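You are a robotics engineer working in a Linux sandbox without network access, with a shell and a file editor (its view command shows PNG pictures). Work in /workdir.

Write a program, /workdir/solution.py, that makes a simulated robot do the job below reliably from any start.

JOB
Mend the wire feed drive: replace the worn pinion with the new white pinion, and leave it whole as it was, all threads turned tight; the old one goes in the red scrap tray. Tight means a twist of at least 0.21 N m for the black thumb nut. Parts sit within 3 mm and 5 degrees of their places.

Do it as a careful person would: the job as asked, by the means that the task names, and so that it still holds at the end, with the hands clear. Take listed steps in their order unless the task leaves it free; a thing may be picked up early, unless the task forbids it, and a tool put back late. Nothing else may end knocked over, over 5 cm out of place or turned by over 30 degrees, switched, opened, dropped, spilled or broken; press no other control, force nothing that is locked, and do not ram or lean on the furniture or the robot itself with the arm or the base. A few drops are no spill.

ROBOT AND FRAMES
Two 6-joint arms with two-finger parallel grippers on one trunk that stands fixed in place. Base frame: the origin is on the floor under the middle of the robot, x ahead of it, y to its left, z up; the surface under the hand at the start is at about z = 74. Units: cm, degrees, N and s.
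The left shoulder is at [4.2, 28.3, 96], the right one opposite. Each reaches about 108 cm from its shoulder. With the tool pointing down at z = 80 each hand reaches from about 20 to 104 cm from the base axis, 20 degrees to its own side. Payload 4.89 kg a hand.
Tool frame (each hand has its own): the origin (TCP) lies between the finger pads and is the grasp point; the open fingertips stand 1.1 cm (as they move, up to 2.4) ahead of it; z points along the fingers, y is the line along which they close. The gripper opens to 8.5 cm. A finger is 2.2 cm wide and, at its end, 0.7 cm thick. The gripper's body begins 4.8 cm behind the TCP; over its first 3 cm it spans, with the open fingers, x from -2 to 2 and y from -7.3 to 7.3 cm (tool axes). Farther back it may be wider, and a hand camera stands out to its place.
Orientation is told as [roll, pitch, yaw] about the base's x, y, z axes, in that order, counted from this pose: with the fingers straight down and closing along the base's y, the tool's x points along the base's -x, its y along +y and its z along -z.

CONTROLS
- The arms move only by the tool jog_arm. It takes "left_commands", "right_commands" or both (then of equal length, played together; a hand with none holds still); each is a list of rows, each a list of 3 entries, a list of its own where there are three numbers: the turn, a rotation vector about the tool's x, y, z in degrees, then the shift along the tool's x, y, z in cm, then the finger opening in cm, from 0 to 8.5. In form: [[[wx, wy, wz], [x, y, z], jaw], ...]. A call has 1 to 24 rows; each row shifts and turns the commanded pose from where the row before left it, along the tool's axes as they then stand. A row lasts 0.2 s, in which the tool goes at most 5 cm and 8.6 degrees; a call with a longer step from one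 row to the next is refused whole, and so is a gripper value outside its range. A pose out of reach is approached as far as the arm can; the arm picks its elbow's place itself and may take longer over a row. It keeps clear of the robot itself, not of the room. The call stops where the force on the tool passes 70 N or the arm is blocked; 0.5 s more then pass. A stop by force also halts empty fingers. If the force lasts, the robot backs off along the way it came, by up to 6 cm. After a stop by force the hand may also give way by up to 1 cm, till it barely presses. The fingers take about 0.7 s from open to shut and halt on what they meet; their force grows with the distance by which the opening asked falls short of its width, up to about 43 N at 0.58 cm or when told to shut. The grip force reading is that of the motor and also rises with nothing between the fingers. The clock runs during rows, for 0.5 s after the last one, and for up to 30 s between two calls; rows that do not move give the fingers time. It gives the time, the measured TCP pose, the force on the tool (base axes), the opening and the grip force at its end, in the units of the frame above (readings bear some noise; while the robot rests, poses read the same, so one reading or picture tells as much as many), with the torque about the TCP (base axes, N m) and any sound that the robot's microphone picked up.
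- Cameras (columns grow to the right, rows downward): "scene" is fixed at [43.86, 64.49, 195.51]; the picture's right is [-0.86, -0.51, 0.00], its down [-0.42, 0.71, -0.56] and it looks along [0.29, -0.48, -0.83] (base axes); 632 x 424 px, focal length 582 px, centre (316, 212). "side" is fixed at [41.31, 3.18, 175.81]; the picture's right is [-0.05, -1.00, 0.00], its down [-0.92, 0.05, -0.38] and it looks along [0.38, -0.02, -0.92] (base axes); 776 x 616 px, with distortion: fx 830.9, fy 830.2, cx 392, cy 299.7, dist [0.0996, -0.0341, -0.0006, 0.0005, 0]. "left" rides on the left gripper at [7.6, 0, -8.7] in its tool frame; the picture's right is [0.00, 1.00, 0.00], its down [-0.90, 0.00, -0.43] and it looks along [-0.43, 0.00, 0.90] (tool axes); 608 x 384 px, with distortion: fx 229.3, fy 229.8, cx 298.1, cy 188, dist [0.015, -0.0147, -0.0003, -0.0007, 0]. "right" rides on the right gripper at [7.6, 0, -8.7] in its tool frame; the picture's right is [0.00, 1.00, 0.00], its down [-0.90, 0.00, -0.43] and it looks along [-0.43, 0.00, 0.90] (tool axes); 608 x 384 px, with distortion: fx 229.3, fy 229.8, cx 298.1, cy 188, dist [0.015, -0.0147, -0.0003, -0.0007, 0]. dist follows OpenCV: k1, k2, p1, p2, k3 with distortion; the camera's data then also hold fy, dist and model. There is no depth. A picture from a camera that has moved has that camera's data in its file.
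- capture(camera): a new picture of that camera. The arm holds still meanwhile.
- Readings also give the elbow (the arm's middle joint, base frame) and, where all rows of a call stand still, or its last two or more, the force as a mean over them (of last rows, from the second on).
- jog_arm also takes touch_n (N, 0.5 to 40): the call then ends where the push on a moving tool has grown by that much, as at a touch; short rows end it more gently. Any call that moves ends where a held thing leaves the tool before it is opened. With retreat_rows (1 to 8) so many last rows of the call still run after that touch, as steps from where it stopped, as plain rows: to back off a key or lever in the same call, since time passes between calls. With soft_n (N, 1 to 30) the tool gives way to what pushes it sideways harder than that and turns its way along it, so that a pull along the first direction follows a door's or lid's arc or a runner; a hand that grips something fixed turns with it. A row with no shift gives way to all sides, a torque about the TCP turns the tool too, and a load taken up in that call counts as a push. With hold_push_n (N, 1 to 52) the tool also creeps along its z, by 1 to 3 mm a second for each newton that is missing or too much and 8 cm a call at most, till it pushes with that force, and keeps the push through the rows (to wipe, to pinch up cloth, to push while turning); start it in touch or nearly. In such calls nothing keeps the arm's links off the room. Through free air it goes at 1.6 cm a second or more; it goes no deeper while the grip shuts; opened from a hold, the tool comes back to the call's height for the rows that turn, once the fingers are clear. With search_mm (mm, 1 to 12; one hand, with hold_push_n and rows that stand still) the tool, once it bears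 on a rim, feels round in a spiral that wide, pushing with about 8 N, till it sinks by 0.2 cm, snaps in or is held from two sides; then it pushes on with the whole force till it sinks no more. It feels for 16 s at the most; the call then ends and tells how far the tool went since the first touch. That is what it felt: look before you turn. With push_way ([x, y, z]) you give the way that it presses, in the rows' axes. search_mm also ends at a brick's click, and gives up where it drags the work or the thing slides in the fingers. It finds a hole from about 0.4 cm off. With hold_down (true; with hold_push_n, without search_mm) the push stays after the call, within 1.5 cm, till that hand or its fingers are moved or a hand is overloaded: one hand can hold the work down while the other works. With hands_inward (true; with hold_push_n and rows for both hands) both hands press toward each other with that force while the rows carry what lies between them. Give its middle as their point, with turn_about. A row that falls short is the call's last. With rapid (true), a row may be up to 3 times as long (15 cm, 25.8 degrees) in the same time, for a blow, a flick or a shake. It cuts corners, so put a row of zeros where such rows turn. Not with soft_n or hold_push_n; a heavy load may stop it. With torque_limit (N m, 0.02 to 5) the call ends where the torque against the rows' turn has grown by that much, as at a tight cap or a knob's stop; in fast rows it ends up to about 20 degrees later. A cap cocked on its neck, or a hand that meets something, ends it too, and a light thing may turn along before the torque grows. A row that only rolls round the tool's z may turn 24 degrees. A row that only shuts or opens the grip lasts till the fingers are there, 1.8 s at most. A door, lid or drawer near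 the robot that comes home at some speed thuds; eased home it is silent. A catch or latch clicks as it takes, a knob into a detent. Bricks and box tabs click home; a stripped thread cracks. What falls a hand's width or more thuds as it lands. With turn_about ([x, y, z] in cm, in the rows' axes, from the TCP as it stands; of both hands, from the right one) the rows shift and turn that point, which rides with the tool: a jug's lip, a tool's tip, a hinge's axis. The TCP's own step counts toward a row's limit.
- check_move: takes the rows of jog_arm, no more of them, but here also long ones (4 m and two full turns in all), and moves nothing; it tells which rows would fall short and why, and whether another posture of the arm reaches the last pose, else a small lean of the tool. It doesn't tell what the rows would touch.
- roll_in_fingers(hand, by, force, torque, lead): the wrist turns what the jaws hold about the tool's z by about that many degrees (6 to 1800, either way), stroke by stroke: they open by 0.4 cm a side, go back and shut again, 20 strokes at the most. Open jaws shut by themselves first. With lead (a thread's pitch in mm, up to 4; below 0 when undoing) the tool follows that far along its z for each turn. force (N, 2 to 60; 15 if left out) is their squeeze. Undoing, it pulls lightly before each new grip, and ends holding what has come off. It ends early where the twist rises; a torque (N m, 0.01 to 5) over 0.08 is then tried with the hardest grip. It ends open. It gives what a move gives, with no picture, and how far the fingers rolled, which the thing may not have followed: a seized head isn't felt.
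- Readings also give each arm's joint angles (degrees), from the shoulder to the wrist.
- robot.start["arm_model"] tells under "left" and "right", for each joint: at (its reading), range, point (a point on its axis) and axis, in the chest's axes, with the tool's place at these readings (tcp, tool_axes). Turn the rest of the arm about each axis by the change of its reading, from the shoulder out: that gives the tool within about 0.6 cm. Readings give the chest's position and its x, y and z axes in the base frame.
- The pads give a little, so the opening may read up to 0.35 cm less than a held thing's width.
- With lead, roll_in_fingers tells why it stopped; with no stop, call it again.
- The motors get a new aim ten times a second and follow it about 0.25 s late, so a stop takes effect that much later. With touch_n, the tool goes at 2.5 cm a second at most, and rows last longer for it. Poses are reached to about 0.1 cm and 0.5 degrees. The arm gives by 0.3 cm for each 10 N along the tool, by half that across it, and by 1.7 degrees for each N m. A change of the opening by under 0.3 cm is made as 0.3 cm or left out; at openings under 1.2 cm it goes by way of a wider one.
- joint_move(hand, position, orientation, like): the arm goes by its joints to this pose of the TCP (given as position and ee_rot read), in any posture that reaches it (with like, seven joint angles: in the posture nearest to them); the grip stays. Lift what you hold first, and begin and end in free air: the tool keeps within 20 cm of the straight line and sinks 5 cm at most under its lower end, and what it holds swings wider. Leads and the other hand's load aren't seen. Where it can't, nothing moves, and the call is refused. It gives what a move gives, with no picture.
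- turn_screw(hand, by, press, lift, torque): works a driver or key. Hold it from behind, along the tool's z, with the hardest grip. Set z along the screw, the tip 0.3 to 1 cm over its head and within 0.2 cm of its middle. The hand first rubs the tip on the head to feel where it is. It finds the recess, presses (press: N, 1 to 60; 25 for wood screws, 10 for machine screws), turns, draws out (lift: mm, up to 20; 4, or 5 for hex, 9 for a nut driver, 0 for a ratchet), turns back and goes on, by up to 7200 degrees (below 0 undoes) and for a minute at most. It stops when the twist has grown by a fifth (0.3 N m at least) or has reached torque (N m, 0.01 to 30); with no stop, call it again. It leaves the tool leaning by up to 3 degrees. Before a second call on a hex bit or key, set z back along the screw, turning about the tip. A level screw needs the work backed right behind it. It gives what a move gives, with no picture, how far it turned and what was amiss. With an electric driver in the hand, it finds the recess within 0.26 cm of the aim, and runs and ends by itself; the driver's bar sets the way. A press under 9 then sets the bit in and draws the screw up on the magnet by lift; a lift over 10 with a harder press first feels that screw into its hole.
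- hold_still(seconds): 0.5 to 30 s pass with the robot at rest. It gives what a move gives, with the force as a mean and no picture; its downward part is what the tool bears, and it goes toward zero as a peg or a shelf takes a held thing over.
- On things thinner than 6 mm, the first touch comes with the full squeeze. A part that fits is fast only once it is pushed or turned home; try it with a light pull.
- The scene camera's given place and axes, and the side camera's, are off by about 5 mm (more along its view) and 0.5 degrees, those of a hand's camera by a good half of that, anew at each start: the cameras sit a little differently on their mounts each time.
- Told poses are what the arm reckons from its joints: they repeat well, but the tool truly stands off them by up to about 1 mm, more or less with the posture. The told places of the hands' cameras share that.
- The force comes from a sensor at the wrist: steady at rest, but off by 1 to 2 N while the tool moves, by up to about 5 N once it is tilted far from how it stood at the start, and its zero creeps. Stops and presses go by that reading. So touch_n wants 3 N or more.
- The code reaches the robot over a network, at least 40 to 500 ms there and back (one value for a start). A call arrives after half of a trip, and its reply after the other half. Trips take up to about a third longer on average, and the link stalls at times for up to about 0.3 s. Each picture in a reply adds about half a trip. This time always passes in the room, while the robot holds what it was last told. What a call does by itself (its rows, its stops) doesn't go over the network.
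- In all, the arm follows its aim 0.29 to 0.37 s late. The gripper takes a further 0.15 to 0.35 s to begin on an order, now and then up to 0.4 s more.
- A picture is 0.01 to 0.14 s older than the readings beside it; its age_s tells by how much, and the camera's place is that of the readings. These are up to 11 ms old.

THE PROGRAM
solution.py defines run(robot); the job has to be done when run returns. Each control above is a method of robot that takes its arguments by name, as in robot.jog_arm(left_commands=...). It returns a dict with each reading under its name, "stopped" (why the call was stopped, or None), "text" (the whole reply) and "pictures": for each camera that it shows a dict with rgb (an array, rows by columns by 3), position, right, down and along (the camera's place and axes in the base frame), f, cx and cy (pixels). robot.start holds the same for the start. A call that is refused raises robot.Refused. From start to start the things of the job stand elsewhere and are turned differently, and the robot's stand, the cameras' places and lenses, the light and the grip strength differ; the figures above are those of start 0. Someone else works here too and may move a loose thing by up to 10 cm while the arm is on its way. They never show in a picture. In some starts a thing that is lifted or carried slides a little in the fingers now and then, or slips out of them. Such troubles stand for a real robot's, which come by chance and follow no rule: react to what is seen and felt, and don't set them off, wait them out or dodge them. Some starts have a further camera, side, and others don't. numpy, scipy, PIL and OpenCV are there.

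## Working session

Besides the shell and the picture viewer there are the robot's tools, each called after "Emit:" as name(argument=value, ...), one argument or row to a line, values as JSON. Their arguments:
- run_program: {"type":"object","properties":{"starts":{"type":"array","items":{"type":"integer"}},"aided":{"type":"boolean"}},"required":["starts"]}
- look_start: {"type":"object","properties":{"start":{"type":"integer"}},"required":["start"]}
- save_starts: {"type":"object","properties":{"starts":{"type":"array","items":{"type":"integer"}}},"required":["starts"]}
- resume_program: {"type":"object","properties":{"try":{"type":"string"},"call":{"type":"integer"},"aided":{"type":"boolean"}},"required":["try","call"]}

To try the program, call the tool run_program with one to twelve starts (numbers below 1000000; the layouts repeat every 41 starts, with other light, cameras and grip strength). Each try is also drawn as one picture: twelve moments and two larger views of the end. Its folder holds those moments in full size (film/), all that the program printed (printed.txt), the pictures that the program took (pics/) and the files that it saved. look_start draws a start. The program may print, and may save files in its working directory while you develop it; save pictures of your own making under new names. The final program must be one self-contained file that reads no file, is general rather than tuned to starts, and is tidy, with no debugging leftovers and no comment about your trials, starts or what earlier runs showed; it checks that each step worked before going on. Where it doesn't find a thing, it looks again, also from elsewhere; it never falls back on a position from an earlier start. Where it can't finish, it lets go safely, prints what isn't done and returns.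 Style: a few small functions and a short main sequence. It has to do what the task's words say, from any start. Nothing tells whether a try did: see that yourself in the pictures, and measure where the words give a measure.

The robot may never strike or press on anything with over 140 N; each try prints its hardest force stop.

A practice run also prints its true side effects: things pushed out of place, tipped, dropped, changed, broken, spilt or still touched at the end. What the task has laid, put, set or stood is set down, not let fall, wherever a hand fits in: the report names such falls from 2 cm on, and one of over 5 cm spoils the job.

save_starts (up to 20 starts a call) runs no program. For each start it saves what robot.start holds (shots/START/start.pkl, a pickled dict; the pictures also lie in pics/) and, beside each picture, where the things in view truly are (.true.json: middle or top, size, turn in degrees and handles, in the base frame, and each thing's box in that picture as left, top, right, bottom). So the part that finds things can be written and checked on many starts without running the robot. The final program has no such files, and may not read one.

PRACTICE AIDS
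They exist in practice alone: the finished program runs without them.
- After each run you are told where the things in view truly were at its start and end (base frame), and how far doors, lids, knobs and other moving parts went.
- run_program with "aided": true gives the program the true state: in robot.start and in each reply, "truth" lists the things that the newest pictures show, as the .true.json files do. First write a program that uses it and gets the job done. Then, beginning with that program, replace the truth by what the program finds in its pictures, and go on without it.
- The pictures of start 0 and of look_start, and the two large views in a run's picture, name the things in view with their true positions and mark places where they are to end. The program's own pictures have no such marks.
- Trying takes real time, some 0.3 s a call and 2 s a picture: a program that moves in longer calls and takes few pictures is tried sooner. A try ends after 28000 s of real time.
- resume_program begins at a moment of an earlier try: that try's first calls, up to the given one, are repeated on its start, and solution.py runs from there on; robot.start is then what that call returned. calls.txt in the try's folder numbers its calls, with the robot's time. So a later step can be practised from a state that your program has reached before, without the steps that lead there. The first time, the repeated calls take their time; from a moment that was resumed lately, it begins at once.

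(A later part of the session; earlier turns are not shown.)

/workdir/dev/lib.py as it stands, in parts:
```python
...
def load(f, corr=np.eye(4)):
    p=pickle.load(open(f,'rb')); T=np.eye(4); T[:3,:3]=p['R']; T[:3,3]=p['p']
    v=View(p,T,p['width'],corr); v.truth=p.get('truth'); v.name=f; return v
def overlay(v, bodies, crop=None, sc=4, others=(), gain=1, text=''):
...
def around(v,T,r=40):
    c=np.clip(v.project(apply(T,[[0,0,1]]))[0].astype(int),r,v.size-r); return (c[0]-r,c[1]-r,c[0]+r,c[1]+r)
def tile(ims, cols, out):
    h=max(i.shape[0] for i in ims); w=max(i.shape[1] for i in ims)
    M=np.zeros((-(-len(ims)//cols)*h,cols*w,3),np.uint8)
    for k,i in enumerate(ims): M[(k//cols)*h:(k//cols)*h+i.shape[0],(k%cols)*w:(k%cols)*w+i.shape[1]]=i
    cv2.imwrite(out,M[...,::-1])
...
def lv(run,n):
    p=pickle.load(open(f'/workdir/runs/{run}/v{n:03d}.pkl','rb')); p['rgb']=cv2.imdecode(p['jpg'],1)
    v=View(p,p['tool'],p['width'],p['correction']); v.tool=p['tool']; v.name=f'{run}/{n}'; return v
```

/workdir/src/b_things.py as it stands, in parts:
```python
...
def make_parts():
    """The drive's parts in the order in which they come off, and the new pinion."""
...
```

Emit:
run_program(
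  starts=[42,43,44,45],
)

```text
start 42: the program ran to its end; ended at 1464 s after 889 calls; force stops 6, the hardest at 81 N; side effects: none; picture: runs/012_start42/film.png
truly, at the start (base frame, cm): white pinion middle [77.1, 12.6, 74.9], turned 11.0 degrees; brass wire guide middle [74.8, -5.0, 83.1], turned -90.0 degrees; red bearing bar middle [72.0, -5.0, 84.9], turned -90.0 degrees; steel feed roller middle [72.0, -1.8, 83.1], turned -90.0 degrees; steel feed roller middle [72.0, -8.2, 83.1], turned -90.0 degrees; black thumb nut middle [72.0, -1.8, 86.2], turned -90.0 degrees; black thumb nut middle [72.0, -8.2, 86.2], turned -90.0 degrees; worn pinion middle [72.0, -5.0, 82.0], turned -90.0 degrees; scrap top [75.0, -37.0, 74.4], turned -90.0 degrees; red scrap tray middle [75.0, -37.0, 75.5], turned -90.0 degrees
truly, at the end (base frame, cm): white pinion middle [72.0, -5.0, 82.0], turned -16.0 degrees; brass wire guide middle [74.8, -5.0, 83.1], turned -90.0 degrees; red bearing bar middle [72.0, -5.0, 84.9], turned -90.0 degrees; steel feed roller middle [72.0, -1.9, 83.1], turned -90.0 degrees; steel feed roller middle [72.0, -8.2, 83.1], turned -90.0 degrees; black thumb nut middle [72.0, -1.8, 86.2], turned -103.0 degrees; black thumb nut middle [55.6, -3.7, 74.8], turned 155.0 degrees; worn pinion middle [74.9, -36.6, 75.3], turned -89.0 degrees; scrap top [75.0, -37.0, 74.4], turned -90.0 degrees; leaflet middle [105.6, 4.3, 87.3], turned -92.0 degrees; red scrap tray middle [75.0, -37.0, 75.5], turned -90.0 degrees
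the right thumb nut slipped from the fingers
the left feed roller slipped from the fingers
the fingers missed the cap
the left thumb nut does not get tight
the left thumb nut does not come off
the left thumb nut slipped from the fingers
the left thumb nut does not come off
the left hand did not get to [51.  1. 78.]
the left thumb nut does not come off
the left hand did not get to [51.  1. 78.]
the left thumb nut does not come off
the left thumb nut slipped from the fingers
the left thumb nut does not come off
the left hand did not get to [51.  1. 78.]
the left thumb nut does not come off
the left thumb nut slipped from the fingers
the left thumb nut does not come off
the left hand did not get to [51.  1. 78.]
not done: gave up after 8 tries

start 43: the program ran to its end; ended at 676 s after 285 calls; force stops 0; side effects: none; picture: runs/012_start43/film.png
truly, at the start (base frame, cm): white pinion middle [85.5, 28.5, 74.9], turned 126.0 degrees; brass wire guide middle [84.9, 15.0, 83.1], turned -90.0 degrees; red bearing bar middle [82.0, 15.0, 84.9], turned -90.0 degrees; steel feed roller middle [82.0, 18.2, 83.1], turned -90.0 degrees; steel feed roller middle [82.0, 11.8, 83.1], turned -90.0 degrees; black thumb nut middle [82.0, 18.2, 86.2], turned -90.0 degrees; black thumb nut middle [82.0, 11.8, 86.2], turned -90.0 degrees; worn pinion middle [82.0, 15.0, 82.0], turned -90.0 degrees; scrap top [85.0, -17.0, 74.4], turned -90.0 degrees
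truly, at the end (base frame, cm): white pinion middle [82.0, 14.9, 82.0], turned -57.0 degrees; brass wire guide middle [70.5, 17.4, 74.9], turned -7.0 degrees; red bearing bar middle [58.9, 11.2, 74.5], turned -90.0 degrees; steel feed roller middle [69.1, 23.1, 75.2], turned -90.0 degrees; steel feed roller middle [66.9, 11.2, 75.2], turned -91.0 degrees; blue pinion cap middle [82.0, 15.0, 83.6], turned -58.0 degrees; black thumb nut middle [61.0, 21.1, 74.8], turned 141.0 degrees; black thumb nut middle [64.9, 17.1, 74.8], turned 143.0 degrees; worn pinion middle [84.8, -17.4, 75.3], turned -87.0 degrees; scrap top [85.0, -17.0, 74.4], turned -90.0 degrees; red scrap tray middle [85.0, -17.0, 75.5], turned -90.0 degrees
the wire guide slipped from the fingers
the left hand did not get to [82. 15. 87.]
the fingers missed the wire guide
the fingers missed the wire guide
the fingers missed the wire guide
the fingers missed the wire guide
the fingers missed the wire guide
the fingers missed the wire guide
the fingers missed the wire guide
the fingers missed the wire guide
not done: gave up after 8 tries

start 44: the program ran to its end; ended at 1469 s after 827 calls; force stops 0; side effects: none; picture: runs/012_start44/film.png
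truly, at the start (base frame, cm): white pinion middle [71.7, 21.6, 74.9], turned 146.0 degrees; brass wire guide middle [79.8, 5.0, 83.1], turned -90.0 degrees; red bearing bar middle [77.0, 5.0, 84.9], turned -90.0 degrees; steel feed roller middle [77.0, 8.2, 83.1], turned -90.0 degrees; steel feed roller middle [77.0, 1.8, 83.1], turned -90.0 degrees; black thumb nut middle [77.0, 8.2, 86.2], turned -90.0 degrees; black thumb nut middle [77.0, 1.8, 86.2], turned -90.0 degrees; worn pinion middle [77.0, 5.0, 82.0], turned -90.0 degrees; scrap top [80.0, -27.0, 74.4], turned -90.0 degrees
truly, at the end (base frame, cm): white pinion middle [77.0, 5.0, 82.0], turned 159.0 degrees; brass wire guide middle [79.8, 5.0, 83.1], turned -90.0 degrees; red bearing bar middle [77.1, 5.0, 84.9], turned -90.0 degrees; steel feed roller middle [77.0, 8.2, 83.1], turned -91.0 degrees; steel feed roller middle [77.0, 1.8, 83.1], turned -90.0 degrees; blue pinion cap middle [77.0, 5.0, 83.6], turned -90.0 degrees; black thumb nut middle [55.9, 3.1, 74.8], turned 118.0 degrees; black thumb nut middle [77.0, 8.2, 86.2], turned -171.0 degrees; worn pinion middle [80.0, -27.3, 75.3], turned -96.0 degrees; scrap top [80.0, -27.0, 74.4], turned -90.0 degrees; red scrap tray middle [80.0, -27.0, 75.5], turned -90.0 degrees
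the fingers missed the worn pinion
the wire guide has slid in the fingers
the bearing bar slipped from the fingers
the left thumb nut has slid in the fingers
the left thumb nut has slid in the fingers
the left thumb nut has slid in the fingers
the left thumb nut has slid in the fingers
the fingers met something over the left thumb nut
the fingers met something over the left thumb nut
the left thumb nut does not get tight
the left thumb nut does not go onto its post
not done: gave up after 8 tries

start 45: the program ran to its end; ended at 1873 s after 1127 calls; force stops 5, the hardest at 70 N; side effects: none; picture: runs/012_start45/film.png
truly, at the start (base frame, cm): white pinion middle [72.5, 22.4, 74.9], turned -108.0 degrees; brass wire guide middle [74.8, 0.0, 83.1], turned -90.0 degrees; red bearing bar middle [72.0, 0.0, 84.9], turned -90.0 degrees; steel feed roller middle [72.0, 3.2, 83.1], turned -90.0 degrees; steel feed roller middle [72.0, -3.2, 83.1], turned -90.0 degrees; black thumb nut middle [72.0, 3.2, 86.2], turned -90.0 degrees; black thumb nut middle [72.0, -3.2, 86.2], turned -90.0 degrees; worn pinion middle [72.0, 0.0, 82.0], turned -90.0 degrees; scrap top [75.0, -32.0, 74.4], turned -90.0 degrees; red scrap tray middle [75.0, -32.0, 75.5], turned -90.0 degrees
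truly, at the end (base frame, cm): white pinion middle [72.0, 0.0, 82.0], turned -102.0 degrees; brass wire guide middle [74.9, 0.0, 83.1], turned -90.0 degrees; red bearing bar middle [72.0, 0.0, 84.9], turned -90.0 degrees; steel feed roller middle [72.0, 3.2, 83.1], turned -76.0 degrees; steel feed roller middle [72.0, -3.2, 83.1], turned -90.0 degrees; black thumb nut middle [72.0, 3.2, 86.2], turned -109.0 degrees; black thumb nut middle [54.8, 1.8, 74.8], turned 144.0 degrees; worn pinion middle [75.0, -31.8, 75.3], turned -84.0 degrees; scrap top [75.0, -32.0, 74.4], turned -90.0 degrees; leaflet middle [104.5, 10.4, 87.3], turned -88.0 degrees; red scrap tray middle [75.0, -32.0, 75.5], turned -90.0 degrees
the white pinion has slid in the fingers
the left thumb nut has slid in the fingers
the left thumb nut does not get tight
the left thumb nut does not come off
the left thumb nut slipped from the fingers
the left thumb nut does not come off
the left hand did not get to [51. -2. 78.]
the left thumb nut does not come off
the left thumb nut slipped from the fingers
the left thumb nut does not come off
the left hand did not get to [51. -2. 78.]
the left thumb nut does not come off
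the left thumb nut slipped from the fingers
the left thumb nut does not come off
the left hand did not get to [51. -2. 78.]
not done: gave up after 8 tries
```

```bash
cd /workdir && grep -v '^ *[0-9.]*       \.' runs/012_start42/log.txt | grep -v guess | cut -c1-190 | head -175
```

```text
   2.3 == find_drive []
   4.4 view 1
   4.4 drive_in [(628, array([71.61, -5.07, 73.89,  0.  ,  0.  ,  0.19]))]
   9.4 view 2
  13.3 view 3
  17.1 view 4
  20.8 view 5
  20.8 calibrate [71.98 -5.1  74.    0.    0.    0.19] [-0.14  0.16 -0.09 -0.45  0.21  0.03] 0.7894638088530773 3580
  28.6 drive [71.99 -5.1  74.02  0.    0.    0.15] [-0.14  0.17 -0.11 -0.43  0.2   0.06]
  28.6 == take_off ['right thumb nut']
  31.5 view 6
 111.1 unscrewed 2160.6
 116.0 TROUBLE the right thumb nut slipped from the fingers [-16.91   1.99   5.43  -0.2    0.2   -0.05]
 119.6 == take_off ['right thumb nut']
 121.1 view 7
 121.1 found right thumb nut [-16.45   1.39  -0.     0.     0.   -89.92]
 121.1 == take_off ['left thumb nut']
 123.3 view 8
 202.3 unscrewed 2161.6000000000004
 210.8 set down left thumb nut height 0.15
 213.6 == take_off ['bearing bar']
 216.5 view 9
 233.6 set down bearing bar height -0.02
 236.4 == take_off ['right feed roller']
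 241.3 view 10
 259.9 set down right feed roller height 0.1
 262.6 == take_off ['left feed roller']
 267.4 view 11
 283.9 TROUBLE the left feed roller slipped from the fingers [-13.06  -3.92   5.35   0.2   -0.1   90.15]
 287.4 == take_off ['left feed roller']
 291.1 view 12
 291.1 found left feed roller [-12.85  -3.83   1.47   0.1    0.2    0.15]
 291.1 == take_off ['wire guide']
 293.6 view 13
 310.3 set down wire guide height 0.05
 313.1 == take_off ['cap']
 316.2 view 14
 332.6 set down cap height -0.08
 335.4 == take_off ['worn pinion']
 340.3 view 15
 358.7 set down worn pinion height -0.05
 371.8 view 16
 375.6 view 17
 379.4 view 18
 379.4 calibrate [ 59.06 -19.03  74.02   0.     0.     0.15] [-0.15 -0.2  -0.14  0.17 -0.14 -0.02] 0.6800468985698309 437
 379.4 == scrap ['worn pinion']
 384.1 view 19
 386.7 view 20
 386.7 found worn pinion [-13.   -13.85   0.     0.     0.    -0.  ]
 398.9 view 21
 398.9 tray [ 75.23 -37.09  74.02   0.     0.     0.05] [ 74.94 -36.68  74.02   0.     0.     1.48]
 403.4 set down worn pinion height 0.02
 411.3 == put_on ['white pinion']
 415.2 view 22
 418.1 view 23
 418.1 found white pinion [ 5.12 17.63  0.    0.    0.   -0.12]
 430.4 view 24
 430.4 in hand white pinion [-0.01 -0.01  0.12 -0.    0.   -0.  ] 0.51 75
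 435.6 insert white pinion (0, 0) height -0.11 None
 438.4 == put_on ['cap']
 442.5 view 25
 442.5 found cap [-17.08  -8.02  -0.     0.     0.    -0.  ]
 451.2 TROUBLE the fingers missed the cap [-17.08  -7.93   2.49   0.2   -0.1   90.25]
 455.0 == put_on ['cap']
 458.6 view 26
 460.5 view 27
 460.5 found cap [-20.51 -14.5   -0.     0.     0.   -89.97]
 472.7 view 28
 472.7 in hand cap [-0.   -0.01  0.07 -0.    0.   -0.  ] 0.69 36
 476.8 insert cap (0, 0) height -0.04 snap
 478.9 cap None -0.03999999999999204
 481.6 == put_on ['wire guide']
 485.7 view 29
 485.7 found wire guide [-21.11  11.84  -0.     0.     0.     0.33]
 496.2 view 30
 496.2 in hand wire guide [-0.   -0.04 -0.07  0.    0.    0.  ] 0.66 104
 501.0 insert wire guide (0, 0) height 0.08 None
 503.8 == put_on ['left feed roller']
 506.3 view 31
 506.3 found left feed roller [-12.43  -3.87  -0.     0.     0.   -59.84]
 518.1 view 32
 518.1 in hand left feed roller [ 0.   -0.03 -0.05 -0.    0.    0.  ] 0.79 158
 524.5 insert left feed roller (0, 0) height 0.06 None
 527.3 == put_on ['right feed roller']
 531.2 view 33
 531.2 found right feed roller [-15.09   7.95   0.     0.     0.    -0.  ]
 543.0 view 34
 543.0 in hand right feed roller [-0.   -0.01  0.07 -0.    0.   -0.  ] 0.72 155
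 549.5 insert right feed roller (0, 0) height 0.02 None
 552.0 == put_on ['bearing bar']
 555.9 view 35
 555.9 found bearing bar [-23.03  -4.    -0.     0.     0.    -0.5 ]
 567.7 view 36
 567.7 in hand bearing bar [-0.03  0.01 -0.05 -0.    0.    0.  ] 0.79 130
 572.6 insert bearing bar (0, 0) height 0.01 None
 575.4 == put_on ['left thumb nut']
 579.3 view 37
 579.3 found left thumb nut [-21.07   5.87  -0.     0.     0.   -90.04]
 592.2 view 38
 592.2 in hand left thumb nut [-0.02  0.    0.13  0.    0.    0.  ] 0.54 64
 595.5 insert left thumb nut (0, 0) height 0.77 None
 598.6 stroke 270 None 0.01 2.64 88.7
 607.8 stroke 541 None 0.04 2.81 88.59
 616.6 stroke 811 None 0.02 2.68 88.47
 625.8 stroke 1082 None 0.02 2.81 88.36
 634.6 stroke 1352 None 0.01 2.68 88.24
 643.8 stroke 1622 None 0.02 2.81 88.09
 657.8 stroke 1893 None 0.04 2.68 87.98
 658.9   twist -140.4 [-0.04]
 672.8 stroke 2162 None 0.1 2.81 88.02
 673.9   twist -140.0 [0.02]
 680.9 stroke 2171 stopped in row 3 (left hand): the torque -0.19 2.68 88.09
 682.0   twist 121.4 [-0.03]
 686.6 stroke 2174 stopped in row 2 (left hand): the torque -0.16 2.72 88.1
 687.7   twist 127.6 [-0.09]
 692.5 stroke 2183 stopped in row 3 (left hand): the torque -0.2 2.68 88.11
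 693.6   twist 121.2 [-0.21]
 698.2 stroke 2185 stopped in row 2 (left hand): the torque -0.16 2.72 88.11
 699.5   twist 128.2 [-0.05]
 704.0 stroke 2198 stopped in row 3 (left hand): the torque -0.23 2.68 88.11
 705.0   twist 117.8 [-0.08]
 709.2 stroke 2200 stopped in row 2 (left hand): the torque -0.16 2.72 88.12
 710.3   twist 128.9 [-0.17]
 715.0 stroke 2211 stopped in row 3 (left hand): the torque -0.22 2.68 88.13
 716.1   twist 118.9 [-0.15]
 720.9 stroke 2213 stopped in row 2 (left hand): the torque -0.18 2.76 88.13
 722.0   twist 128.6 [-0.18]
 726.6 stroke 2216 stopped in row 3 (left hand): the torque -0.1 2.68 88.13
 727.7   twist 127.5 [-0.15]
 732.2 stroke 2223 stopped in row 3 (left hand): the torque -0.14 2.68 88.16
 733.4   twist 124.1 [-0.05]
 738.0 stroke 2233 stopped in row 3 (left hand): the torque -0.21 2.68 88.16
 739.1   twist 120.2 [-0.07]
 743.5 stroke 2235 stopped in row 2 (left hand): the torque -0.15 2.72 88.18
 744.6   twist 128.5 [-0.1]
 749.2 stroke 2247 stopped in row 3 (left hand): the torque -0.23 2.68 88.18
 750.3   twist 118.7 [-0.16]
 754.7 stroke 2249 stopped in row 2 (left hand): the torque -0.2 2.76 88.19
 755.8   twist 128.7 [-0.19]
 760.6 stroke 2260 stopped in row 3 (left hand): the torque -0.21 2.68 88.19
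 761.8   twist 118.9 [-0.15]
 766.5 stroke 2262 stopped in row 2 (left hand): the torque -0.17 2.72 88.2
 767.6   twist 128.2 [-0.08]
 772.2 stroke 2264 stopped in row 2 (left hand): the torque -0.11 2.68 88.21
 773.3   twist 128.1 [-0.05]
 777.9 stroke 2273 stopped in row 3 (left hand): the torque -0.17 2.68 88.21
 779.0   twist 121.4 [-0.06]
 783.6 stroke 2275 stopped in row 2 (left hand): the torque -0.15 2.72 88.21
 784.7   twist 128.8 [-0.08]
 789.5 stroke 2285 stopped in row 3 (left hand): the torque -0.2 2.68 88.19
 790.6   twist 120.3 [-0.09]
 795.3 stroke 2288 stopped in row 2 (left hand): the torque -0.11 2.68 88.21
 796.4   twist 127.9 [-0.06]
 801.2 stroke 2298 stopped in row 3 (left hand): the torque -0.2 2.68 88.21
 802.3   twist 120.3 [-0.16]
 806.8 stroke 2301 stopped in row 2 (left hand): the torque -0.14 2.72 88.25
 807.8   twist 127.9 [-0.1]
 812.5 stroke 2311 stopped in row 3 (left hand): the torque -0.19 2.68 88.26
 813.5   twist 120.8 [-0.12]
 818.1 stroke 2313 stopped in row 2 (left hand): the torque -0.13 2.68 88.25
 819.2   twist 128.2 [-0.14]
 824.0 stroke 2322 stopped in row 3 (left hand): the torque -0.18 2.68 88.26
 825.1   twist 121.0 [-0.08]
 829.6 stroke 2325 stopped in row 2 (left hand): the torque -0.15 2.72 88.27
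 830.7   twist 127.6 [-0.14]
 835.5 stroke 2336 stopped in row 3 (left hand): the torque -0.2 2.68 88.27
 836.6   twist 120.0 [-0.18]
 841.2 stroke 2338 stopped in row 2 (left hand): the torque -0.12 2.68 88.31
 842.3   twist 128.6 [-0.09]
 847.1 stroke 2345 stopped in row 3 (left hand): the torque -0.15 2.68 88.31
 848.2   twist 123.2 [-0.04]
 853.2 stroke 2358 stopped in row 3 (left hand): the torque -0.23 2.68 88.32
 854.4   twist 118.3 [-0.06]
 859.0 stroke 2361 stopped in row 3 (left hand): the torque -0.15 2.72 88.34
 860.1   twist 127.2 [-0.17]
```

```bash
cd /workdir && cat runs/011_start0/printed.txt | cut -c1-900; awk '$1>655 && $1<700' runs/012_start42/log.txt | cut -c1-200
```

```text
grip t 1456.6 p [76.96  7.58 88.64] err [ 0.09  0.06 -0.02] rot [1.3, 0.5, 0.4] F [-1.2  4.4  3.2] T [ 0.06  0.06 -0.02] w 0.0 g 0.2  {'stops so far': '1, the hardest at 78 N'}
3.3:0.02 6.5:-0.04 9.6:-0.03 12.4:-0.04 15.5:-0.04 18.3:-0.04 21.4:-0.06 24.2:-0.03 27.4:-0.08 30.4:-0.08 33.0:-0.04 36.3:-0.05 39.2:-0.06 42.3:-0.07 45.1:-0.06 48.3:-0.08 51.1:-0.08 54.2:-0.10 57.0:-0.08 60.3:-0.07 63.0:-0.14 66.2:-0.16 69.3:-0.15 72.3:-0.14 75.1:-0.16 w 0.17
72.4:-0.07 69.2:-0.11 66.5:-0.08 63.4:-0.09 60.2:-0.09 57.4:-0.08 54.3:-0.08 51.3:-0.07 48.3:-0.06 45.5:-0.05 42.2:-0.04 39.5:-0.03 36.4:-0.04 33.3:-0.03 30.5:-0.05 27.4:-0.02 24.5:-0.05 21.5:-0.02 18.4:-0.01 15.6:0.00 12.7:-0.02 9.4:-0.02 6.4:-0.01 3.6:-0.02 0.5:0.02 -2.5:0.00 -5.5:-0.01 -8.5:-0.02 -11.3:0.01 -14.3:0.01 -17.5:0.01 -20.5:0.02 -23.5:0.00 -26.2:0.02 -29.3:0.05 -32.4:0.04 -35.3:0.04 -38.4:0.03 -41.1:0.03 -44.5:0.06 w 0.07
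95.1:0.02 90.3:0.03 85.0:0.00 80.1:0.01 75.2:0.02 70.1:0.03 65.2:0.00 60.3:0.01 55.0:0.03 50.0:0.01 45.3:0.04 40.2:0.02 35.0:0.02 30.1:0.03 25.0:0.04 20.1:0.02 15.3:0.02 10.0:0.01 5.1:0.03 -0.1:0.04 -4.8:0.04 -10.0:0.06 -15.0:0.05 -19.7:0.09 -24.8:0.09 -29.6:0.16 w 2.77
-31.4:0.18 -33.7:0.16 -35.4:0.25 -37.6:0.20 -39.3:0.22 -41.4:0.35 -43.4:0.41 -45.2:0.33 -47.3:0.25 -49.6:0.31 -51.3:0.33 -53.4:0.31 -55.4:0.29 -57.7:0.15 -59.7:0.10 -61.6:0.04 -63.6:0.11 -66.0:-0.02 -67.8:-0.02 -69.6:0.11 -71.3:0.33 -73.3:0.34 -75.1:0.42 -77.1:0.49 -78.9:0.47 -81.0:0.49 -82.8:0.55 -85.3:0.44 -87.1:0.47 -88.9:0.38 -91.4:0.31 -93.4:0.36 -95.4:0.37 -97.3:0.34 -99.5:0.22 -101.2:0.30 -103.5:0.23 -105.5:0.23 -107.6:0.26 -109.5:0.19 w 2.77
truth nut [([77.0, 13.2, 86.2], 170.0, 0)]
 655.1       . l [ 71.98  -1.73  88.02  -0.1    0.1  -60.8 ] w 2.68 F [-4.5, 5.9, -0.6] T 0.04 {'torque_limit': 0.2}  
 657.8       . l [  72.09   -1.76   87.98   -0.2     0.1  -140.4 ] w 2.68 F [-0.5, 3.8, -0.4] T 0.04 {'torque_limit': 0.2}  
 657.8 stroke 1893 None 0.04 2.68 87.98
 658.9       . l [  72.09   -1.76   87.98   -0.2     0.1  -140.4 ] w 2.68 F [-0.3, 3.0, -0.5] T 0.0   
 658.9   twist -140.4 [-0.04]
 660.2       . l [  72.03   -1.88   88.09    0.3     0.1  -140.4 ] w 3.84 F [-0.5, 0.4, -0.6] T 0.01   
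 663.3       . l [ 71.94  -1.86  88.09   0.     0.   130.1 ] w 3.84 F [-0.5, 0.6, -0.5] T 0.02   
 664.6       . l [ 72.02  -1.81  88.1   -0.1    0.   130.2 ] w 2.81 F [1.4, 2.2, -0.2] T 0.03   
 670.1       . l [ 72.03  -1.82  88.05  -0.1    0.   -60.6 ] w 2.81 F [1.3, 4.1, -0.2] T 0.03 {'torque_limit': 0.2}  
 672.8       . l [  72.04   -1.83   88.02   -0.4     0.   -139.7 ] w 2.81 F [1.4, 3.4, -0.6] T 0.1 {'torque_limit': 0.2}  
 672.8 stroke 2162 None 0.1 2.81 88.02
 673.9       . l [  72.04   -1.83   88.02   -0.4     0.   -140.  ] w 2.81 F [1.7, 3.3, -0.6] T 0.06   
 673.9   twist -140.0 [0.02]
 675.2       . l [  71.97   -1.93   88.04    0.1     0.   -140.  ] w 3.76 F [-0.4, 0.2, -0.9] T 0.01   
 678.3       . l [ 72.04  -1.88  88.08   0.     0.1  129.9 ] w 3.76 F [-0.6, 0.2, -0.8] T -0.01   
 679.8       . l [ 72.07  -1.86  88.09  -0.1    0.1  129.9 ] w 2.68 F [0.8, 2.5, 0.3] T 0.01   
 680.9       . l [ 72.05  -1.84  88.09  -0.2    0.1  121.2 ] w 2.68 F [0.6, 1.7, -0.3] T -0.19 {'torque_limit': 0.2} stopped in row 3 (left hand): the torque grew by the amount  
 680.9 stroke 2171 stopped in row 3 (left hand): the torque -0.19 2.68 88.09
 682.0       . l [ 72.04  -1.84  88.09  -0.2    0.1  121.4 ] w 2.68 F [2.1, 2.0, -0.8] T 0.01   
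 682.0   twist 121.4 [-0.03]
 683.3       . l [ 72.04  -1.85  88.09  -0.2    0.1  121.4 ] w 3.76 F [-0.4, 0.4, -0.2] T 0.01   
 684.2       . l [ 72.05  -1.85  88.09  -0.2    0.1  130.  ] w 3.76 F [-0.6, 0.5, -0.5] T 0.01   
 685.7       . l [ 72.06  -1.84  88.1   -0.2    0.1  130.  ] w 2.76 F [0.6, 1.4, -0.3] T 0.03   
 686.6       . l [ 72.05  -1.85  88.1   -0.2    0.1  127.3 ] w 2.72 F [0.7, 2.5, -0.1] T -0.16 {'torque_limit': 0.2} stopped in row 2 (left hand): the torque grew by the amount  
 686.6 stroke 2174 stopped in row 2 (left hand): the torque -0.16 2.72 88.1
 687.7       . l [ 72.05  -1.85  88.1   -0.2    0.1  127.6 ] w 2.72 F [-0.2, 0.9, 0.2] T -0.05   
 687.7   twist 127.6 [-0.09]
 689.0       . l [ 72.05  -1.85  88.1   -0.3    0.1  127.5 ] w 3.8 F [-0.4, 0.0, -0.5] T 0.01   
 689.9       . l [ 72.05  -1.85  88.1   -0.3    0.1  130.2 ] w 3.8 F [-0.6, 0.4, -0.7] T 0.01   
 691.4       . l [ 72.06  -1.85  88.1   -0.3    0.1  130.1 ] w 2.72 F [-0.1, 0.5, -0.5] T -0.02   
 692.5       . l [ 72.05  -1.86  88.11  -0.2    0.1  120.9 ] w 2.68 F [1.7, 2.0, -0.4] T -0.2 {'torque_limit': 0.2} stopped in row 3 (left hand): the torque grew by the amount  
 692.5 stroke 2183 stopped in row 3 (left hand): the torque -0.2 2.68 88.11
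 693.6       . l [ 72.05  -1.85  88.1   -0.2    0.1  121.2 ] w 2.68 F [0.4, 0.2, -0.9] T -0.17   
 693.6   twist 121.2 [-0.21]
 694.9       . l [ 72.05  -1.86  88.1   -0.2    0.1  121.2 ] w 3.76 F [-0.4, 0.2, -0.7] T 0.01   
 695.8       . l [ 72.05  -1.86  88.11  -0.2    0.1  130.3 ] w 3.76 F [-0.5, 0.4, -0.6] T 0.01   
 697.3       . l [ 72.06  -1.85  88.11  -0.2    0.1  130.3 ] w 2.76 F [0.8, 3.1, 0.0] T 0.1   
 698.2       . l [ 72.06  -1.85  88.11  -0.2    0.1  128.  ] w 2.72 F [0.2, -0.7, -0.8] T -0.16 {'torque_limit': 0.2} stopped in row 2 (left hand): the torque grew by the amount  
 698.2 stroke 2185 stopped in row 2 (left hand): the torque -0.16 2.72 88.11
 699.5       . l [ 72.06  -1.85  88.11  -0.2    0.1  128.2 ] w 2.72 F [0.3, 2.0, -0.5] T -0.01   
 699.5   twist 128.2 [-0.05]
```

```bash
cd /workdir && for s in 43 44 45; do echo "#### $s"; grep -v '^ *[0-9.]*       \.' runs/012_start$s/log.txt | grep -E 'TROUBLE|in hand|insert|cap |unscrewed|drive |calibrate|found|tray|set down' | grep -v guess | cut -c1-150 | head -62; done
```

```text
#### 43
   3.2 == find_drive []
  23.3 calibrate [81.93 15.04 74.    0.    0.   -0.11] [ 0.14 -0.05 -0.58 -0.01  0.24 -0.03] 0.8053659305400627 3588
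  31.7 drive [81.95 15.06 73.91  0.    0.   -0.47] [ 0.21 -0.1  -0.36 -0.13 -0.1   0.26]
 118.0 unscrewed 2160.1
 126.9 set down right thumb nut height 0.21
 216.5 unscrewed 2160.5
 225.3 set down left thumb nut height 0.24
 249.6 set down bearing bar height 0.03
 277.2 set down right feed roller height 0.1
 304.4 set down left feed roller height 0.0
 326.6 TROUBLE the wire guide slipped from the fingers [-15.58   7.85  10.73  -0.1   -0.2   -0.03]
 333.9 found wire guide [-10.92   1.8   -0.     0.     0.    17.66]
 354.4 set down cap height -0.01
 382.3 set down worn pinion height -0.07
 403.4 calibrate [62.96 -4.7  73.91  0.    0.   -0.47] [ 0.1   0.05 -0.28 -0.02  0.08 -0.01] 0.4567083018781423 437
 411.4 found worn pinion [-19.58 -19.91   0.     0.     0.    90.3 ]
 423.8 tray [ 84.36 -17.15  73.91   0.     0.     0.49] [ 84.78 -17.24  73.91   0.     0.     0.3 ]
 428.9 set down worn pinion height 0.01
 445.9 found white pinion [ 3.45 13.42  0.    0.    0.   87.93]
 462.7 in hand white pinion [ 0.   -0.01 -0.2  -0.    0.    0.  ] 0.63 81
 468.2 insert white pinion (0, 0) height 0.08 None
 475.5 found cap [-18.99  12.02  -0.     0.     0.     0.  ]
 488.2 in hand cap [ 0.    0.    0.13 -0.    0.    0.  ] 0.64 36
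 492.7 insert cap (0, 0) height 0.01 snap
 494.8 cap None 1.4210854715202004e-14
 498.7 TROUBLE the left hand did not get to [82. 15. 87.] [-0.08  0.09 11.83  0.1  -0.1  89.97]
 505.4 found cap [ 0.01 -0.08  9.    0.    0.    0.  ]
 519.1 in hand cap [0.   0.   0.09 0.   0.   0.  ] 0.67 36
 523.6 insert cap (0, 0) height 0.05 snap
 525.9 cap None 0.030000000000001137
 533.2 found wire guide [-10.9    1.86  -0.     0.     0.    18.07]
 540.9 TROUBLE the fingers missed the wire guide [-10.85   1.83   3.02  -0.2   -0.1   18.37]
 546.7 found wire guide [-10.92   1.91  -0.     0.     0.    17.52]
 554.6 TROUBLE the fingers missed the wire guide [-10.95   1.93   3.03   0.     0.    17.17]
 560.5 found wire guide [-10.77   2.07   0.     0.     0.    16.34]
 567.7 TROUBLE the fingers missed the wire guide [-10.72   2.12   3.04   0.2   -0.2   16.47]
 573.6 found wire guide [ -11.75    1.94   -0.      0.      0.   -164.02]
 585.9 TROUBLE the fingers missed the wire guide [ -11.69    1.96    3.04    0.1    -0.1  -164.23]
 595.4 found wire guide [ -11.66    2.03   -0.      0.      0.   -165.31]
 607.5 TROUBLE the fingers missed the wire guide [ -11.65    2.03    3.     -0.1     0.1  -165.33]
 617.0 found wire guide [ -11.75    2.12   -0.      0.      0.   -165.68]
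 629.1 TROUBLE the fingers missed the wire guide [ -11.77    2.05    3.     -0.2    -0.2  -165.43]
 638.4 found wire guide [ -11.68    2.2    -0.      0.      0.   -166.03]
 650.5 TROUBLE the fingers missed the wire guide [ -11.62    2.17    3.01   -0.3    -0.1  -165.73]
 660.1 found wire guide [ -11.65    2.26   -0.      0.      0.   -166.98]
 672.1 TROUBLE the fingers missed the wire guide [ -11.64    2.29    3.08    0.      0.1  -166.73]
#### 44
   3.0 == find_drive []
  21.9 calibrate [77.05  4.99 74.    0.    0.   -0.16] [-0.24 -0.28  0.29  0.12 -0.14 -0.18] 0.7406518954296681 3518
  29.9 drive [77.04  5.   74.04  0.    0.   -0.36] [-0.12  0.05  0.08  0.54 -0.01  0.27]
 112.3 unscrewed 2162.0
 120.7 set down right thumb nut height 0.21
 206.0 unscrewed 2161.2
 214.3 set down left thumb nut height 0.23
 237.3 set down bearing bar height 0.0
 264.0 set down right feed roller height -0.07
 290.3 set down left feed roller height -0.07
 314.6 set down wire guide height -0.06
 337.0 set down cap height 0.01
 363.3 set down worn pinion height 0.0
 383.3 calibrate [63.81 -6.79 74.04  0.    0.   -0.36] [ 0.06 -0.05 -0.14  0.07  0.08 -0.12] 0.4460827683351521 436
 391.0 found worn pinion [-13.04 -12.17   0.     0.     0.    90.29]
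 399.4 TROUBLE the fingers missed the worn pinion [-13.06 -12.21   3.23  -0.1    0.    84.36]
 412.4 found worn pinion [-18.12 -12.07  -0.     0.     0.     2.01]
 425.1 tray [ 79.95 -27.55  74.04   0.     0.     0.8 ] None
 429.6 set down worn pinion height 0.02
 443.4 found white pinion [-5.28 16.81  0.    0.    0.   89.21]
 455.4 in hand white pinion [-0.    0.01  0.   -0.    0.    0.  ] 0.29 79
 458.9 insert white pinion (0, 0) height 2.63 None
 463.6 insert white pinion (0.16, 0) height 2.62 None
 468.4 insert white pinion (-0.16, 0) height 2.43 None
 473.3 insert white pinion (0, 0.16) height 2.4 None
 478.2 insert white pinion (0, -0.16) height 2.61 None
 483.1 insert white pinion (0.3, 0) height 2.58 None
 489.5 insert white pinion (-0.3, 0) height 0.04 None
 496.6 found cap [-26.89   0.12  -0.     0.     0.    -0.  ]
 508.7 in hand cap [-0.01  0.    0.22  0.    0.   -0.  ] 0.51 33
 513.0 insert cap (0, 0) height -0.1 snap
 515.0 cap None -0.10999999999998522
 522.8 found wire guide [-18.92  -7.83   0.     0.     0.    -0.15]
 533.0 in hand wire guide [-0.01  0.03  0.32  0.    0.    0.  ] 0.5 104
 533.0 TROUBLE the wire guide has slid in the fingers [ 3.52 -0.04 13.64  0.    0.    0.06]
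 538.7 set down wire guide height 0.01
 546.3 found wire guide [-19.03  -7.84  -0.     0.     0.    -0.18]
 556.5 in hand wire guide [-0.    0.04  0.17 -0.    0.    0.  ] 0.63 103
 561.4 insert wire guide (0, 0) height 0.08 None
 566.7 found left feed roller [-12.86   8.16   0.     0.     0.   -52.59]
 578.7 in hand left feed roller [-0.02 -0.06  0.12  0.    0.   -0.  ] 0.62 164
 585.2 insert left feed roller (0, 0) height -0.02 None
 592.0 found right feed roller [-12.91  -3.82   0.     0.     0.    -0.  ]
 603.7 in hand right feed roller [-0.03 -0.02  0.15  0.    0.   -0.  ] 0.67 150
 610.3 insert right feed roller (0, 0) height 0.01 None
 617.2 found bearing bar [-22.9    8.16   0.     0.     0.    -0.41]
 627.9 TROUBLE the bearing bar slipped from the fingers [-13.1    2.36  13.6    0.2    0.2   89.76]
 636.3 found bearing bar [-19.3    5.79   0.01   0.     0.   -13.89]
 648.2 in hand bearing bar [-0.05 -0.03  0.07  0.    0.   -0.  ] 0.72 130
 651.7 insert bearing bar (0, 0) height 2.38 None
 656.5 insert bearing bar (0.16, 0) height 2.36 None
 662.8 insert bearing bar (-0.16, 0) height 0.06 None
 671.5 found left thumb nut [-14.51  -0.29  -0.     0.     0.   -89.64]
 686.1 in hand left thumb nut [-0.01  0.01  0.39  0.    0.   -0.  ] 0.44 67
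 686.1 TROUBLE the left thumb nut has slid in the fingers [ -0.06   3.29  15.78   0.2    0.1  130.16]
 693.8 set down left thumb nut height 1.62
 701.1 found left thumb nut [-20.14  -1.88   0.     0.     0.   -65.67]
 713.2 in hand left thumb nut [ 0.   -0.    0.43  0.    0.    0.  ] 0.2 67
 713.2 TROUBLE the left thumb nut has slid in the fingers [  0.05   3.17  15.81   0.     0.   130.06]
 722.0 set down left thumb nut height -0.03
 729.8 found left thumb nut [-20.98  -1.73   0.     0.     0.    89.99]
 742.8 in hand left thumb nut [ 0.    0.   -0.41 -0.    0.    0.  ] 0.22 69
#### 45
   2.6 == find_drive []
  22.1 calibrate [71.84 -0.05 74.    0.    0.    0.35] [ 0.04 -0.03  0.34  0.06  0.3  -0.45] 0.715917188038913 3513
  30.4 drive [71.85 -0.05 73.97  0.    0.    0.36] [ 0.03 -0.04  0.36  0.07  0.33 -0.43]
 120.7 unscrewed 2162.2999999999997
 129.4 set down right thumb nut height 0.24
 221.4 unscrewed 2159.6000000000004
 230.1 set down left thumb nut height 0.24
 253.7 set down bearing bar height 0.04
 281.2 set down right feed roller height 0.1
 308.6 set down left feed roller height -0.01
 333.8 set down wire guide height 0.15
 357.2 set down cap height -0.09
 384.6 set down worn pinion height -0.05
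 406.2 calibrate [ 58.91 -12.23  73.97   0.     0.     0.36] [-0.09 -0.08 -0.05  0.07 -0.08 -0.04] 0.6851636160541029 436
 414.0 found worn pinion [-13.04 -12.07   0.     0.     0.    88.69]
 426.5 tray [ 74.89 -32.36  73.97   0.     0.     0.16] [ 74.91 -31.83  73.97   0.     0.    -0.23]
 431.4 set down worn pinion height -0.03
 446.6 found white pinion [  0.62  22.36   0.     0.     0.   -76.9 ]
 459.1 in hand white pinion [-0.01 -0.01  0.38  0.    0.    0.  ] 0.5 72
 459.1 TROUBLE the white pinion has slid in the fingers [ 0.07  0.01 13.7  -0.2  -0.1  89.84]
 465.2 set down white pinion height -0.06
 475.4 found white pinion [  0.41  22.41   0.     0.     0.   -76.9 ]
 487.6 in hand white pinion [-0.   -0.02  0.09 -0.    0.   -0.  ] 0.6 76
 493.1 insert white pinion (0, 0) height 0.01 None
 500.4 found cap [-27.17  -1.98  -0.     0.     0.   -89.98]
 513.0 in hand cap [ 0.   -0.01 -0.03  0.    0.    0.  ] 0.52 35
 517.4 insert cap (0, 0) height 0.08 snap
 519.4 cap None 0.060000000000002274
 526.7 found wire guide [-19.    -8.03   0.     0.     0.     0.36]
 537.8 in hand wire guide [-0.   -0.02  0.02  0.    0.    0.  ] 0.72 103
 543.0 insert wire guide (0, 0) height -0.01 None
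 548.4 found left feed roller [-13.13  -3.99   0.     0.     0.   -44.44]
 560.3 in hand left feed roller [-0.04 -0.02  0.11  0.    0.   -0.  ] 0.79 165
 567.2 insert left feed roller (0, 0) height -0.02 None
 574.3 found right feed roller [-15.13   7.98  -0.     0.     0.    -0.  ]
 586.5 in hand right feed roller [-0.04  0.    0.15 -0.    0.    0.  ] 0.67 148
 593.5 insert right feed roller (0, 0) height -0.03 None
 600.6 found bearing bar [-23.15   7.9    0.     0.     0.    -0.15]
 612.9 in hand bearing bar [-0.05  0.   -0.09  0.    0.   -0.  ] 0.62 130
 618.1 insert bearing bar (0, 0) height 0.05 None
 625.2 found left thumb nut [-21.19  -2.06  -0.     0.     0.   -89.84]
 638.9 in hand left thumb nut [0.   0.   0.39 0.   0.   0.  ] 0.42 67
 638.9 TROUBLE the left thumb nut has slid in the fingers [  0.     3.2   15.83  -0.3    0.   129.54]
 648.2 set down left thumb nut height -0.03
 656.6 found left thumb nut [-21.    -2.09   0.     0.     0.   -90.  ]
 670.1 in hand left thumb nut [-0.01  0.    0.11 -0.    0.    0.  ] 0.52 61
 673.8 insert left thumb nut (0, 0) height 0.99 None
 678.9 insert left thumb nut (0.16, 0) height 0.83 None
1762.4 TROUBLE the left thumb nut does not get tight [  0.25   2.94  15.37  -1.1    0.   129.74]
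1777.3 found left thumb nut [ 0.04  3.22 11.4   0.    0.   -0.  ]
1788.2 TROUBLE the left thumb nut does not come off [ 0.11  3.24 14.09  0.3   0.2   0.24]
1796.6 found left thumb nut [ 0.04  3.19 11.4   0.    0.   -0.  ]
1805.4 TROUBLE the left thumb nut does not come off [ 0.04  3.24 13.99 -0.1   0.1  -0.06]
1810.9 found left thumb nut [ 0.    3.19 11.4   0.    0.   -0.  ]
1821.7 TROUBLE the left thumb nut does not come off [ 0.13  3.17 14.14 -0.1  -0.   90.14]
1830.0 found left thumb nut [ 0.05  3.21 11.4   0.    0.   -0.  ]
1838.5 TROUBLE the left thumb nut does not come off [ 0.06  3.24 13.95  0.1   0.1  -0.06]
1844.9 found left thumb nut [ 0.04  3.18 11.4   0.    0.   -0.  ]
1853.4 TROUBLE the left thumb nut does not come off [ 0.06  3.23 14.01  0.2  -0.2   0.04]
1859.9 found left thumb nut [ 0.05  3.22 11.4   0.    0.   -0.  ]
1868.6 TROUBLE the left thumb nut does not come off [ 0.05  3.27 14.04  0.3   0.2  -0.16]
```

```bash
cd /workdir && awk '$1>487 && $1<503' runs/012_start43/log.txt | cut -c1-200; awk '$1>111 && $1<122' runs/012_start42/log.txt | cut -c1-200; awk '$1>671 && $1<745' runs/012_start44/log.txt | cut -c1-170| grep -E 'view|guess|found|hand|TROU'; grep -B1 'in hand' runs/012_start45/log.txt | grep view | tr '\n' ' '; grep -B1 'in hand' runs/012_start44/log.txt | grep view | tr '\n' ' ';  grep -B12 'found wire' runs/012_start43/log.txt | grep view | tr '\n' ' '
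```

```text
 488.2       . l [81.9  14.98 87.15  0.1  -0.   89.5 ] w 1.87 F [0.2, -0.3, 0.9] T -0.02   
 488.2 view 27
 488.2 in hand cap [ 0.    0.    0.13 -0.    0.    0.  ] 0.64 36
 490.1       . l [82.02 15.04 87.14  0.1  -0.   89.5 ] w 1.87 F [-0.1, -0.3, 0.6] T -0.01   
 492.7       . l [81.98 14.96 85.44 -0.4   0.   89.5 ] w 1.87 F [1.6, -1.5, -0.3] T -0.01 {'touch_n': 8} stopped in row 9 (left hand): the force on the tool changed  snap
 492.7 insert cap (0, 0) height 0.01 snap
 494.8       . l [81.97 14.96 85.43 -0.6  -0.2  89.5 ] w 1.87 F [-0.4, -3.0, 24.1] T -0.02 {'touch_n': 25}  
 494.8 cap None 1.4210854715202004e-14
 497.0       . l [81.98 14.96 85.43 -0.4  -0.3  89.5 ] w 2.83 F [0.0, -0.3, 0.4] T -0.02   
 498.7       . l [81.87 15.15 85.74  0.1  -0.1  89.5 ] w 2.83 F [0.3, 0.0, 0.1] T -0.01   
 498.7 TROUBLE the left hand did not get to [82. 15. 87.] [-0.08  0.09 11.83  0.1  -0.1  89.97]
 500.1       . l [81.87 15.15 85.73  0.1  -0.1  89.5 ] w 3.84 F [0.5, -0.4, 0.1] T -0.01   
 501.5       . l [81.9  15.12 91.42 -0.   -0.1  89.5 ] w 3.84 F [-0.1, -0.3, -0.1] T -0.02   
 501.5 == put_on ['cap']
 111.1       . l [ 72.01  -8.27  89.66   0.    -0.2  129.7 ] w 2.68 F [0.0, 0.0, -0.5] T -0.01 {'touch_n': 6}  
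 111.1 unscrewed 2160.6
 116.0       . l [55.07 -3.15 79.45 -0.2   0.2   0.1 ] w 0.0 F [0.1, -0.4, 0.0] T 0.02  stopped in row 23 (left hand): the held thing left the tool; 
 116.0 TROUBLE the right thumb nut slipped from the fingers [-16.91   1.99   5.43  -0.2    0.2   -0.05]
 117.5       . l [55.07 -3.15 79.45 -0.2   0.2   0.1 ] w 2.81 F [-0.2, -0.1, 0.4] T 0.01   
 119.6       . l [55.02 -3.15 91.46 -0.2   0.2   0.1 ] w 2.81 F [0.1, 0.0, -0.2] T -0.01   
 119.6 == take_off ['right thumb nut']
 121.1       . l [55.05 -3.15 91.54 -0.2   0.2   0.1 ] w 8.53 F [-0.2, -0.3, -0.3] T 0.01   
 121.1 view 7
 121.1   guess right thumb nut [55.1  -3.25 76.83 -0.2   0.2   0.1 ] 92 0.17 -7 0.56 False
 121.1   guess right thumb nut [72.28 -8.55 85.42  0.    0.    0.15] 21 0.4 3 0.0 False
 121.1   guess right thumb nut [ 55.54  -3.76  74.02   0.     0.   -89.77] 92 0.89 59 0.84 False
 121.1 found right thumb nut [-16.45   1.39  -0.     0.     0.   -89.92]
 121.1 == take_off ['left thumb nut']
 671.5 view 41
 671.5   guess left thumb nut [ 62.53   4.8   74.04   0.     0.   -90.  ] 92 0.83 53 0.82 False
 671.5   guess left thumb nut [77.1   8.21 85.44  0.    0.   -0.36] 102 0.25 0 0.22 False
 671.5   guess left thumb nut [62.53  4.8  74.04  0.    0.   89.94] 92 0.83 53 0.82 False
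 671.5   guess left thumb nut [56.2   3.34 74.04  0.    0.   89.87] 74 0.63 28 0.91 False
 671.5   guess left thumb nut [85.23  9.16 81.04  0.    0.   83.71] 22 0.79 12 0.0 False
 671.5 found left thumb nut [-14.51  -0.29  -0.     0.     0.   -89.64]
 686.1 view 42
 686.1 in hand left thumb nut [-0.01  0.01  0.39  0.    0.   -0.  ] 0.44 67
 686.1 TROUBLE the left thumb nut has slid in the fingers [ -0.06   3.29  15.78   0.2    0.1  130.16]
 693.8       . l [56.11  3.04 78.28  0.2  -0.2  -0.2 ] w 2.68 F [-0.3, 0.8, 1.2] T 0.0 {'touch_n': 4} stopped in row 2 (left hand): the force on the tool changed  
 701.1 view 43
 701.1   guess left thumb nut [ 56.07   3.29  74.04   0.     0.   -60.36] 92 0.46 20 0.71 False
 701.1   guess left thumb nut [ 56.88   3.25  74.04   0.     0.   -66.03] 92 0.49 22 1.0 False
 701.1 found left thumb nut [-20.14  -1.88   0.     0.     0.   -65.67]
 713.2 view 44
 713.2 in hand left thumb nut [ 0.   -0.    0.43  0.    0.    0.  ] 0.2 67
 713.2 TROUBLE the left thumb nut has slid in the fingers [  0.05   3.17  15.81   0.     0.   130.06]
 722.0       . l [56.1   3.17 76.63  0.1  -0.   -0.5 ] w 2.76 F [-1.0, 1.3, 1.2] T 0.0 {'touch_n': 4} stopped in row 8 (left hand): the force on the tool changed  
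 729.8 view 45
 729.8   guess left thumb nut [ 56.04   3.4   74.04   0.     0.   -90.36] 92 0.51 24 0.96 False
 729.8   guess left thumb nut [56.04  3.41 74.04  0.    0.   89.63] 92 0.52 24 0.96 False
 729.8 found left thumb nut [-20.98  -1.73   0.     0.     0.    89.99]
 742.8 view 46
 742.8 in hand left thumb nut [ 0.    0.   -0.41 -0.    0.    0.  ] 0.22 69
 742.8 TROUBLE the left thumb nut has slid in the fingers [ -0.02   3.2   15.83  -0.1    0.   129.96]
 459.1 view 22  487.6 view 24  513.0 view 26  537.8 view 28  560.3 view 30  586.5 view 32  612.9 view 34  638.9 view 36  670.1 view 38  455.4 view 25  508.7 view 27  533.0 view 29  556.5 view 31  578.7 view 33  603.7 view 35  648.2 view 39  686.1 view 42  713.2 view 44  742.8 view 46  772.4 view 48  820.9 view 52 1422.6 view 55 
```

```bash
cd /workdir && cat > dev/t6.py <<'EOF'
from lib import *
old,new=make_parts(); P={p.name:p for p in old+[new]}
ims=[]
for run,ns in (('012_start42',(24,28,30,32,36,38)),('012_start45',(22,24,26,28,36,38)),('012_start44',(25,27,29,39,42,52))):
    for n in ns:
        v=lv(run,n); name=pickle.load(open(f'runs/{run}/v{n:03d}.pkl','rb'))['part']; p=P[name]; T=v.tool@inv(p.grip)
        ims.append(overlay(v,[(p.shape,T)],around(v,T),4,gain=1.6,text=v.name))
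tile(ims,6,'v/a.png')
EOF
python dev/t6.py; grep -B25 'found wire' runs/012_start43/log.txt | grep view | tr '\n' ' '
```

```text
 333.9 view 13  533.2 view 30  546.7 view 31  560.5 view 32  573.6 view 33  595.4 view 34  617.0 view 35  638.4 view 36  660.1 view 37 
```

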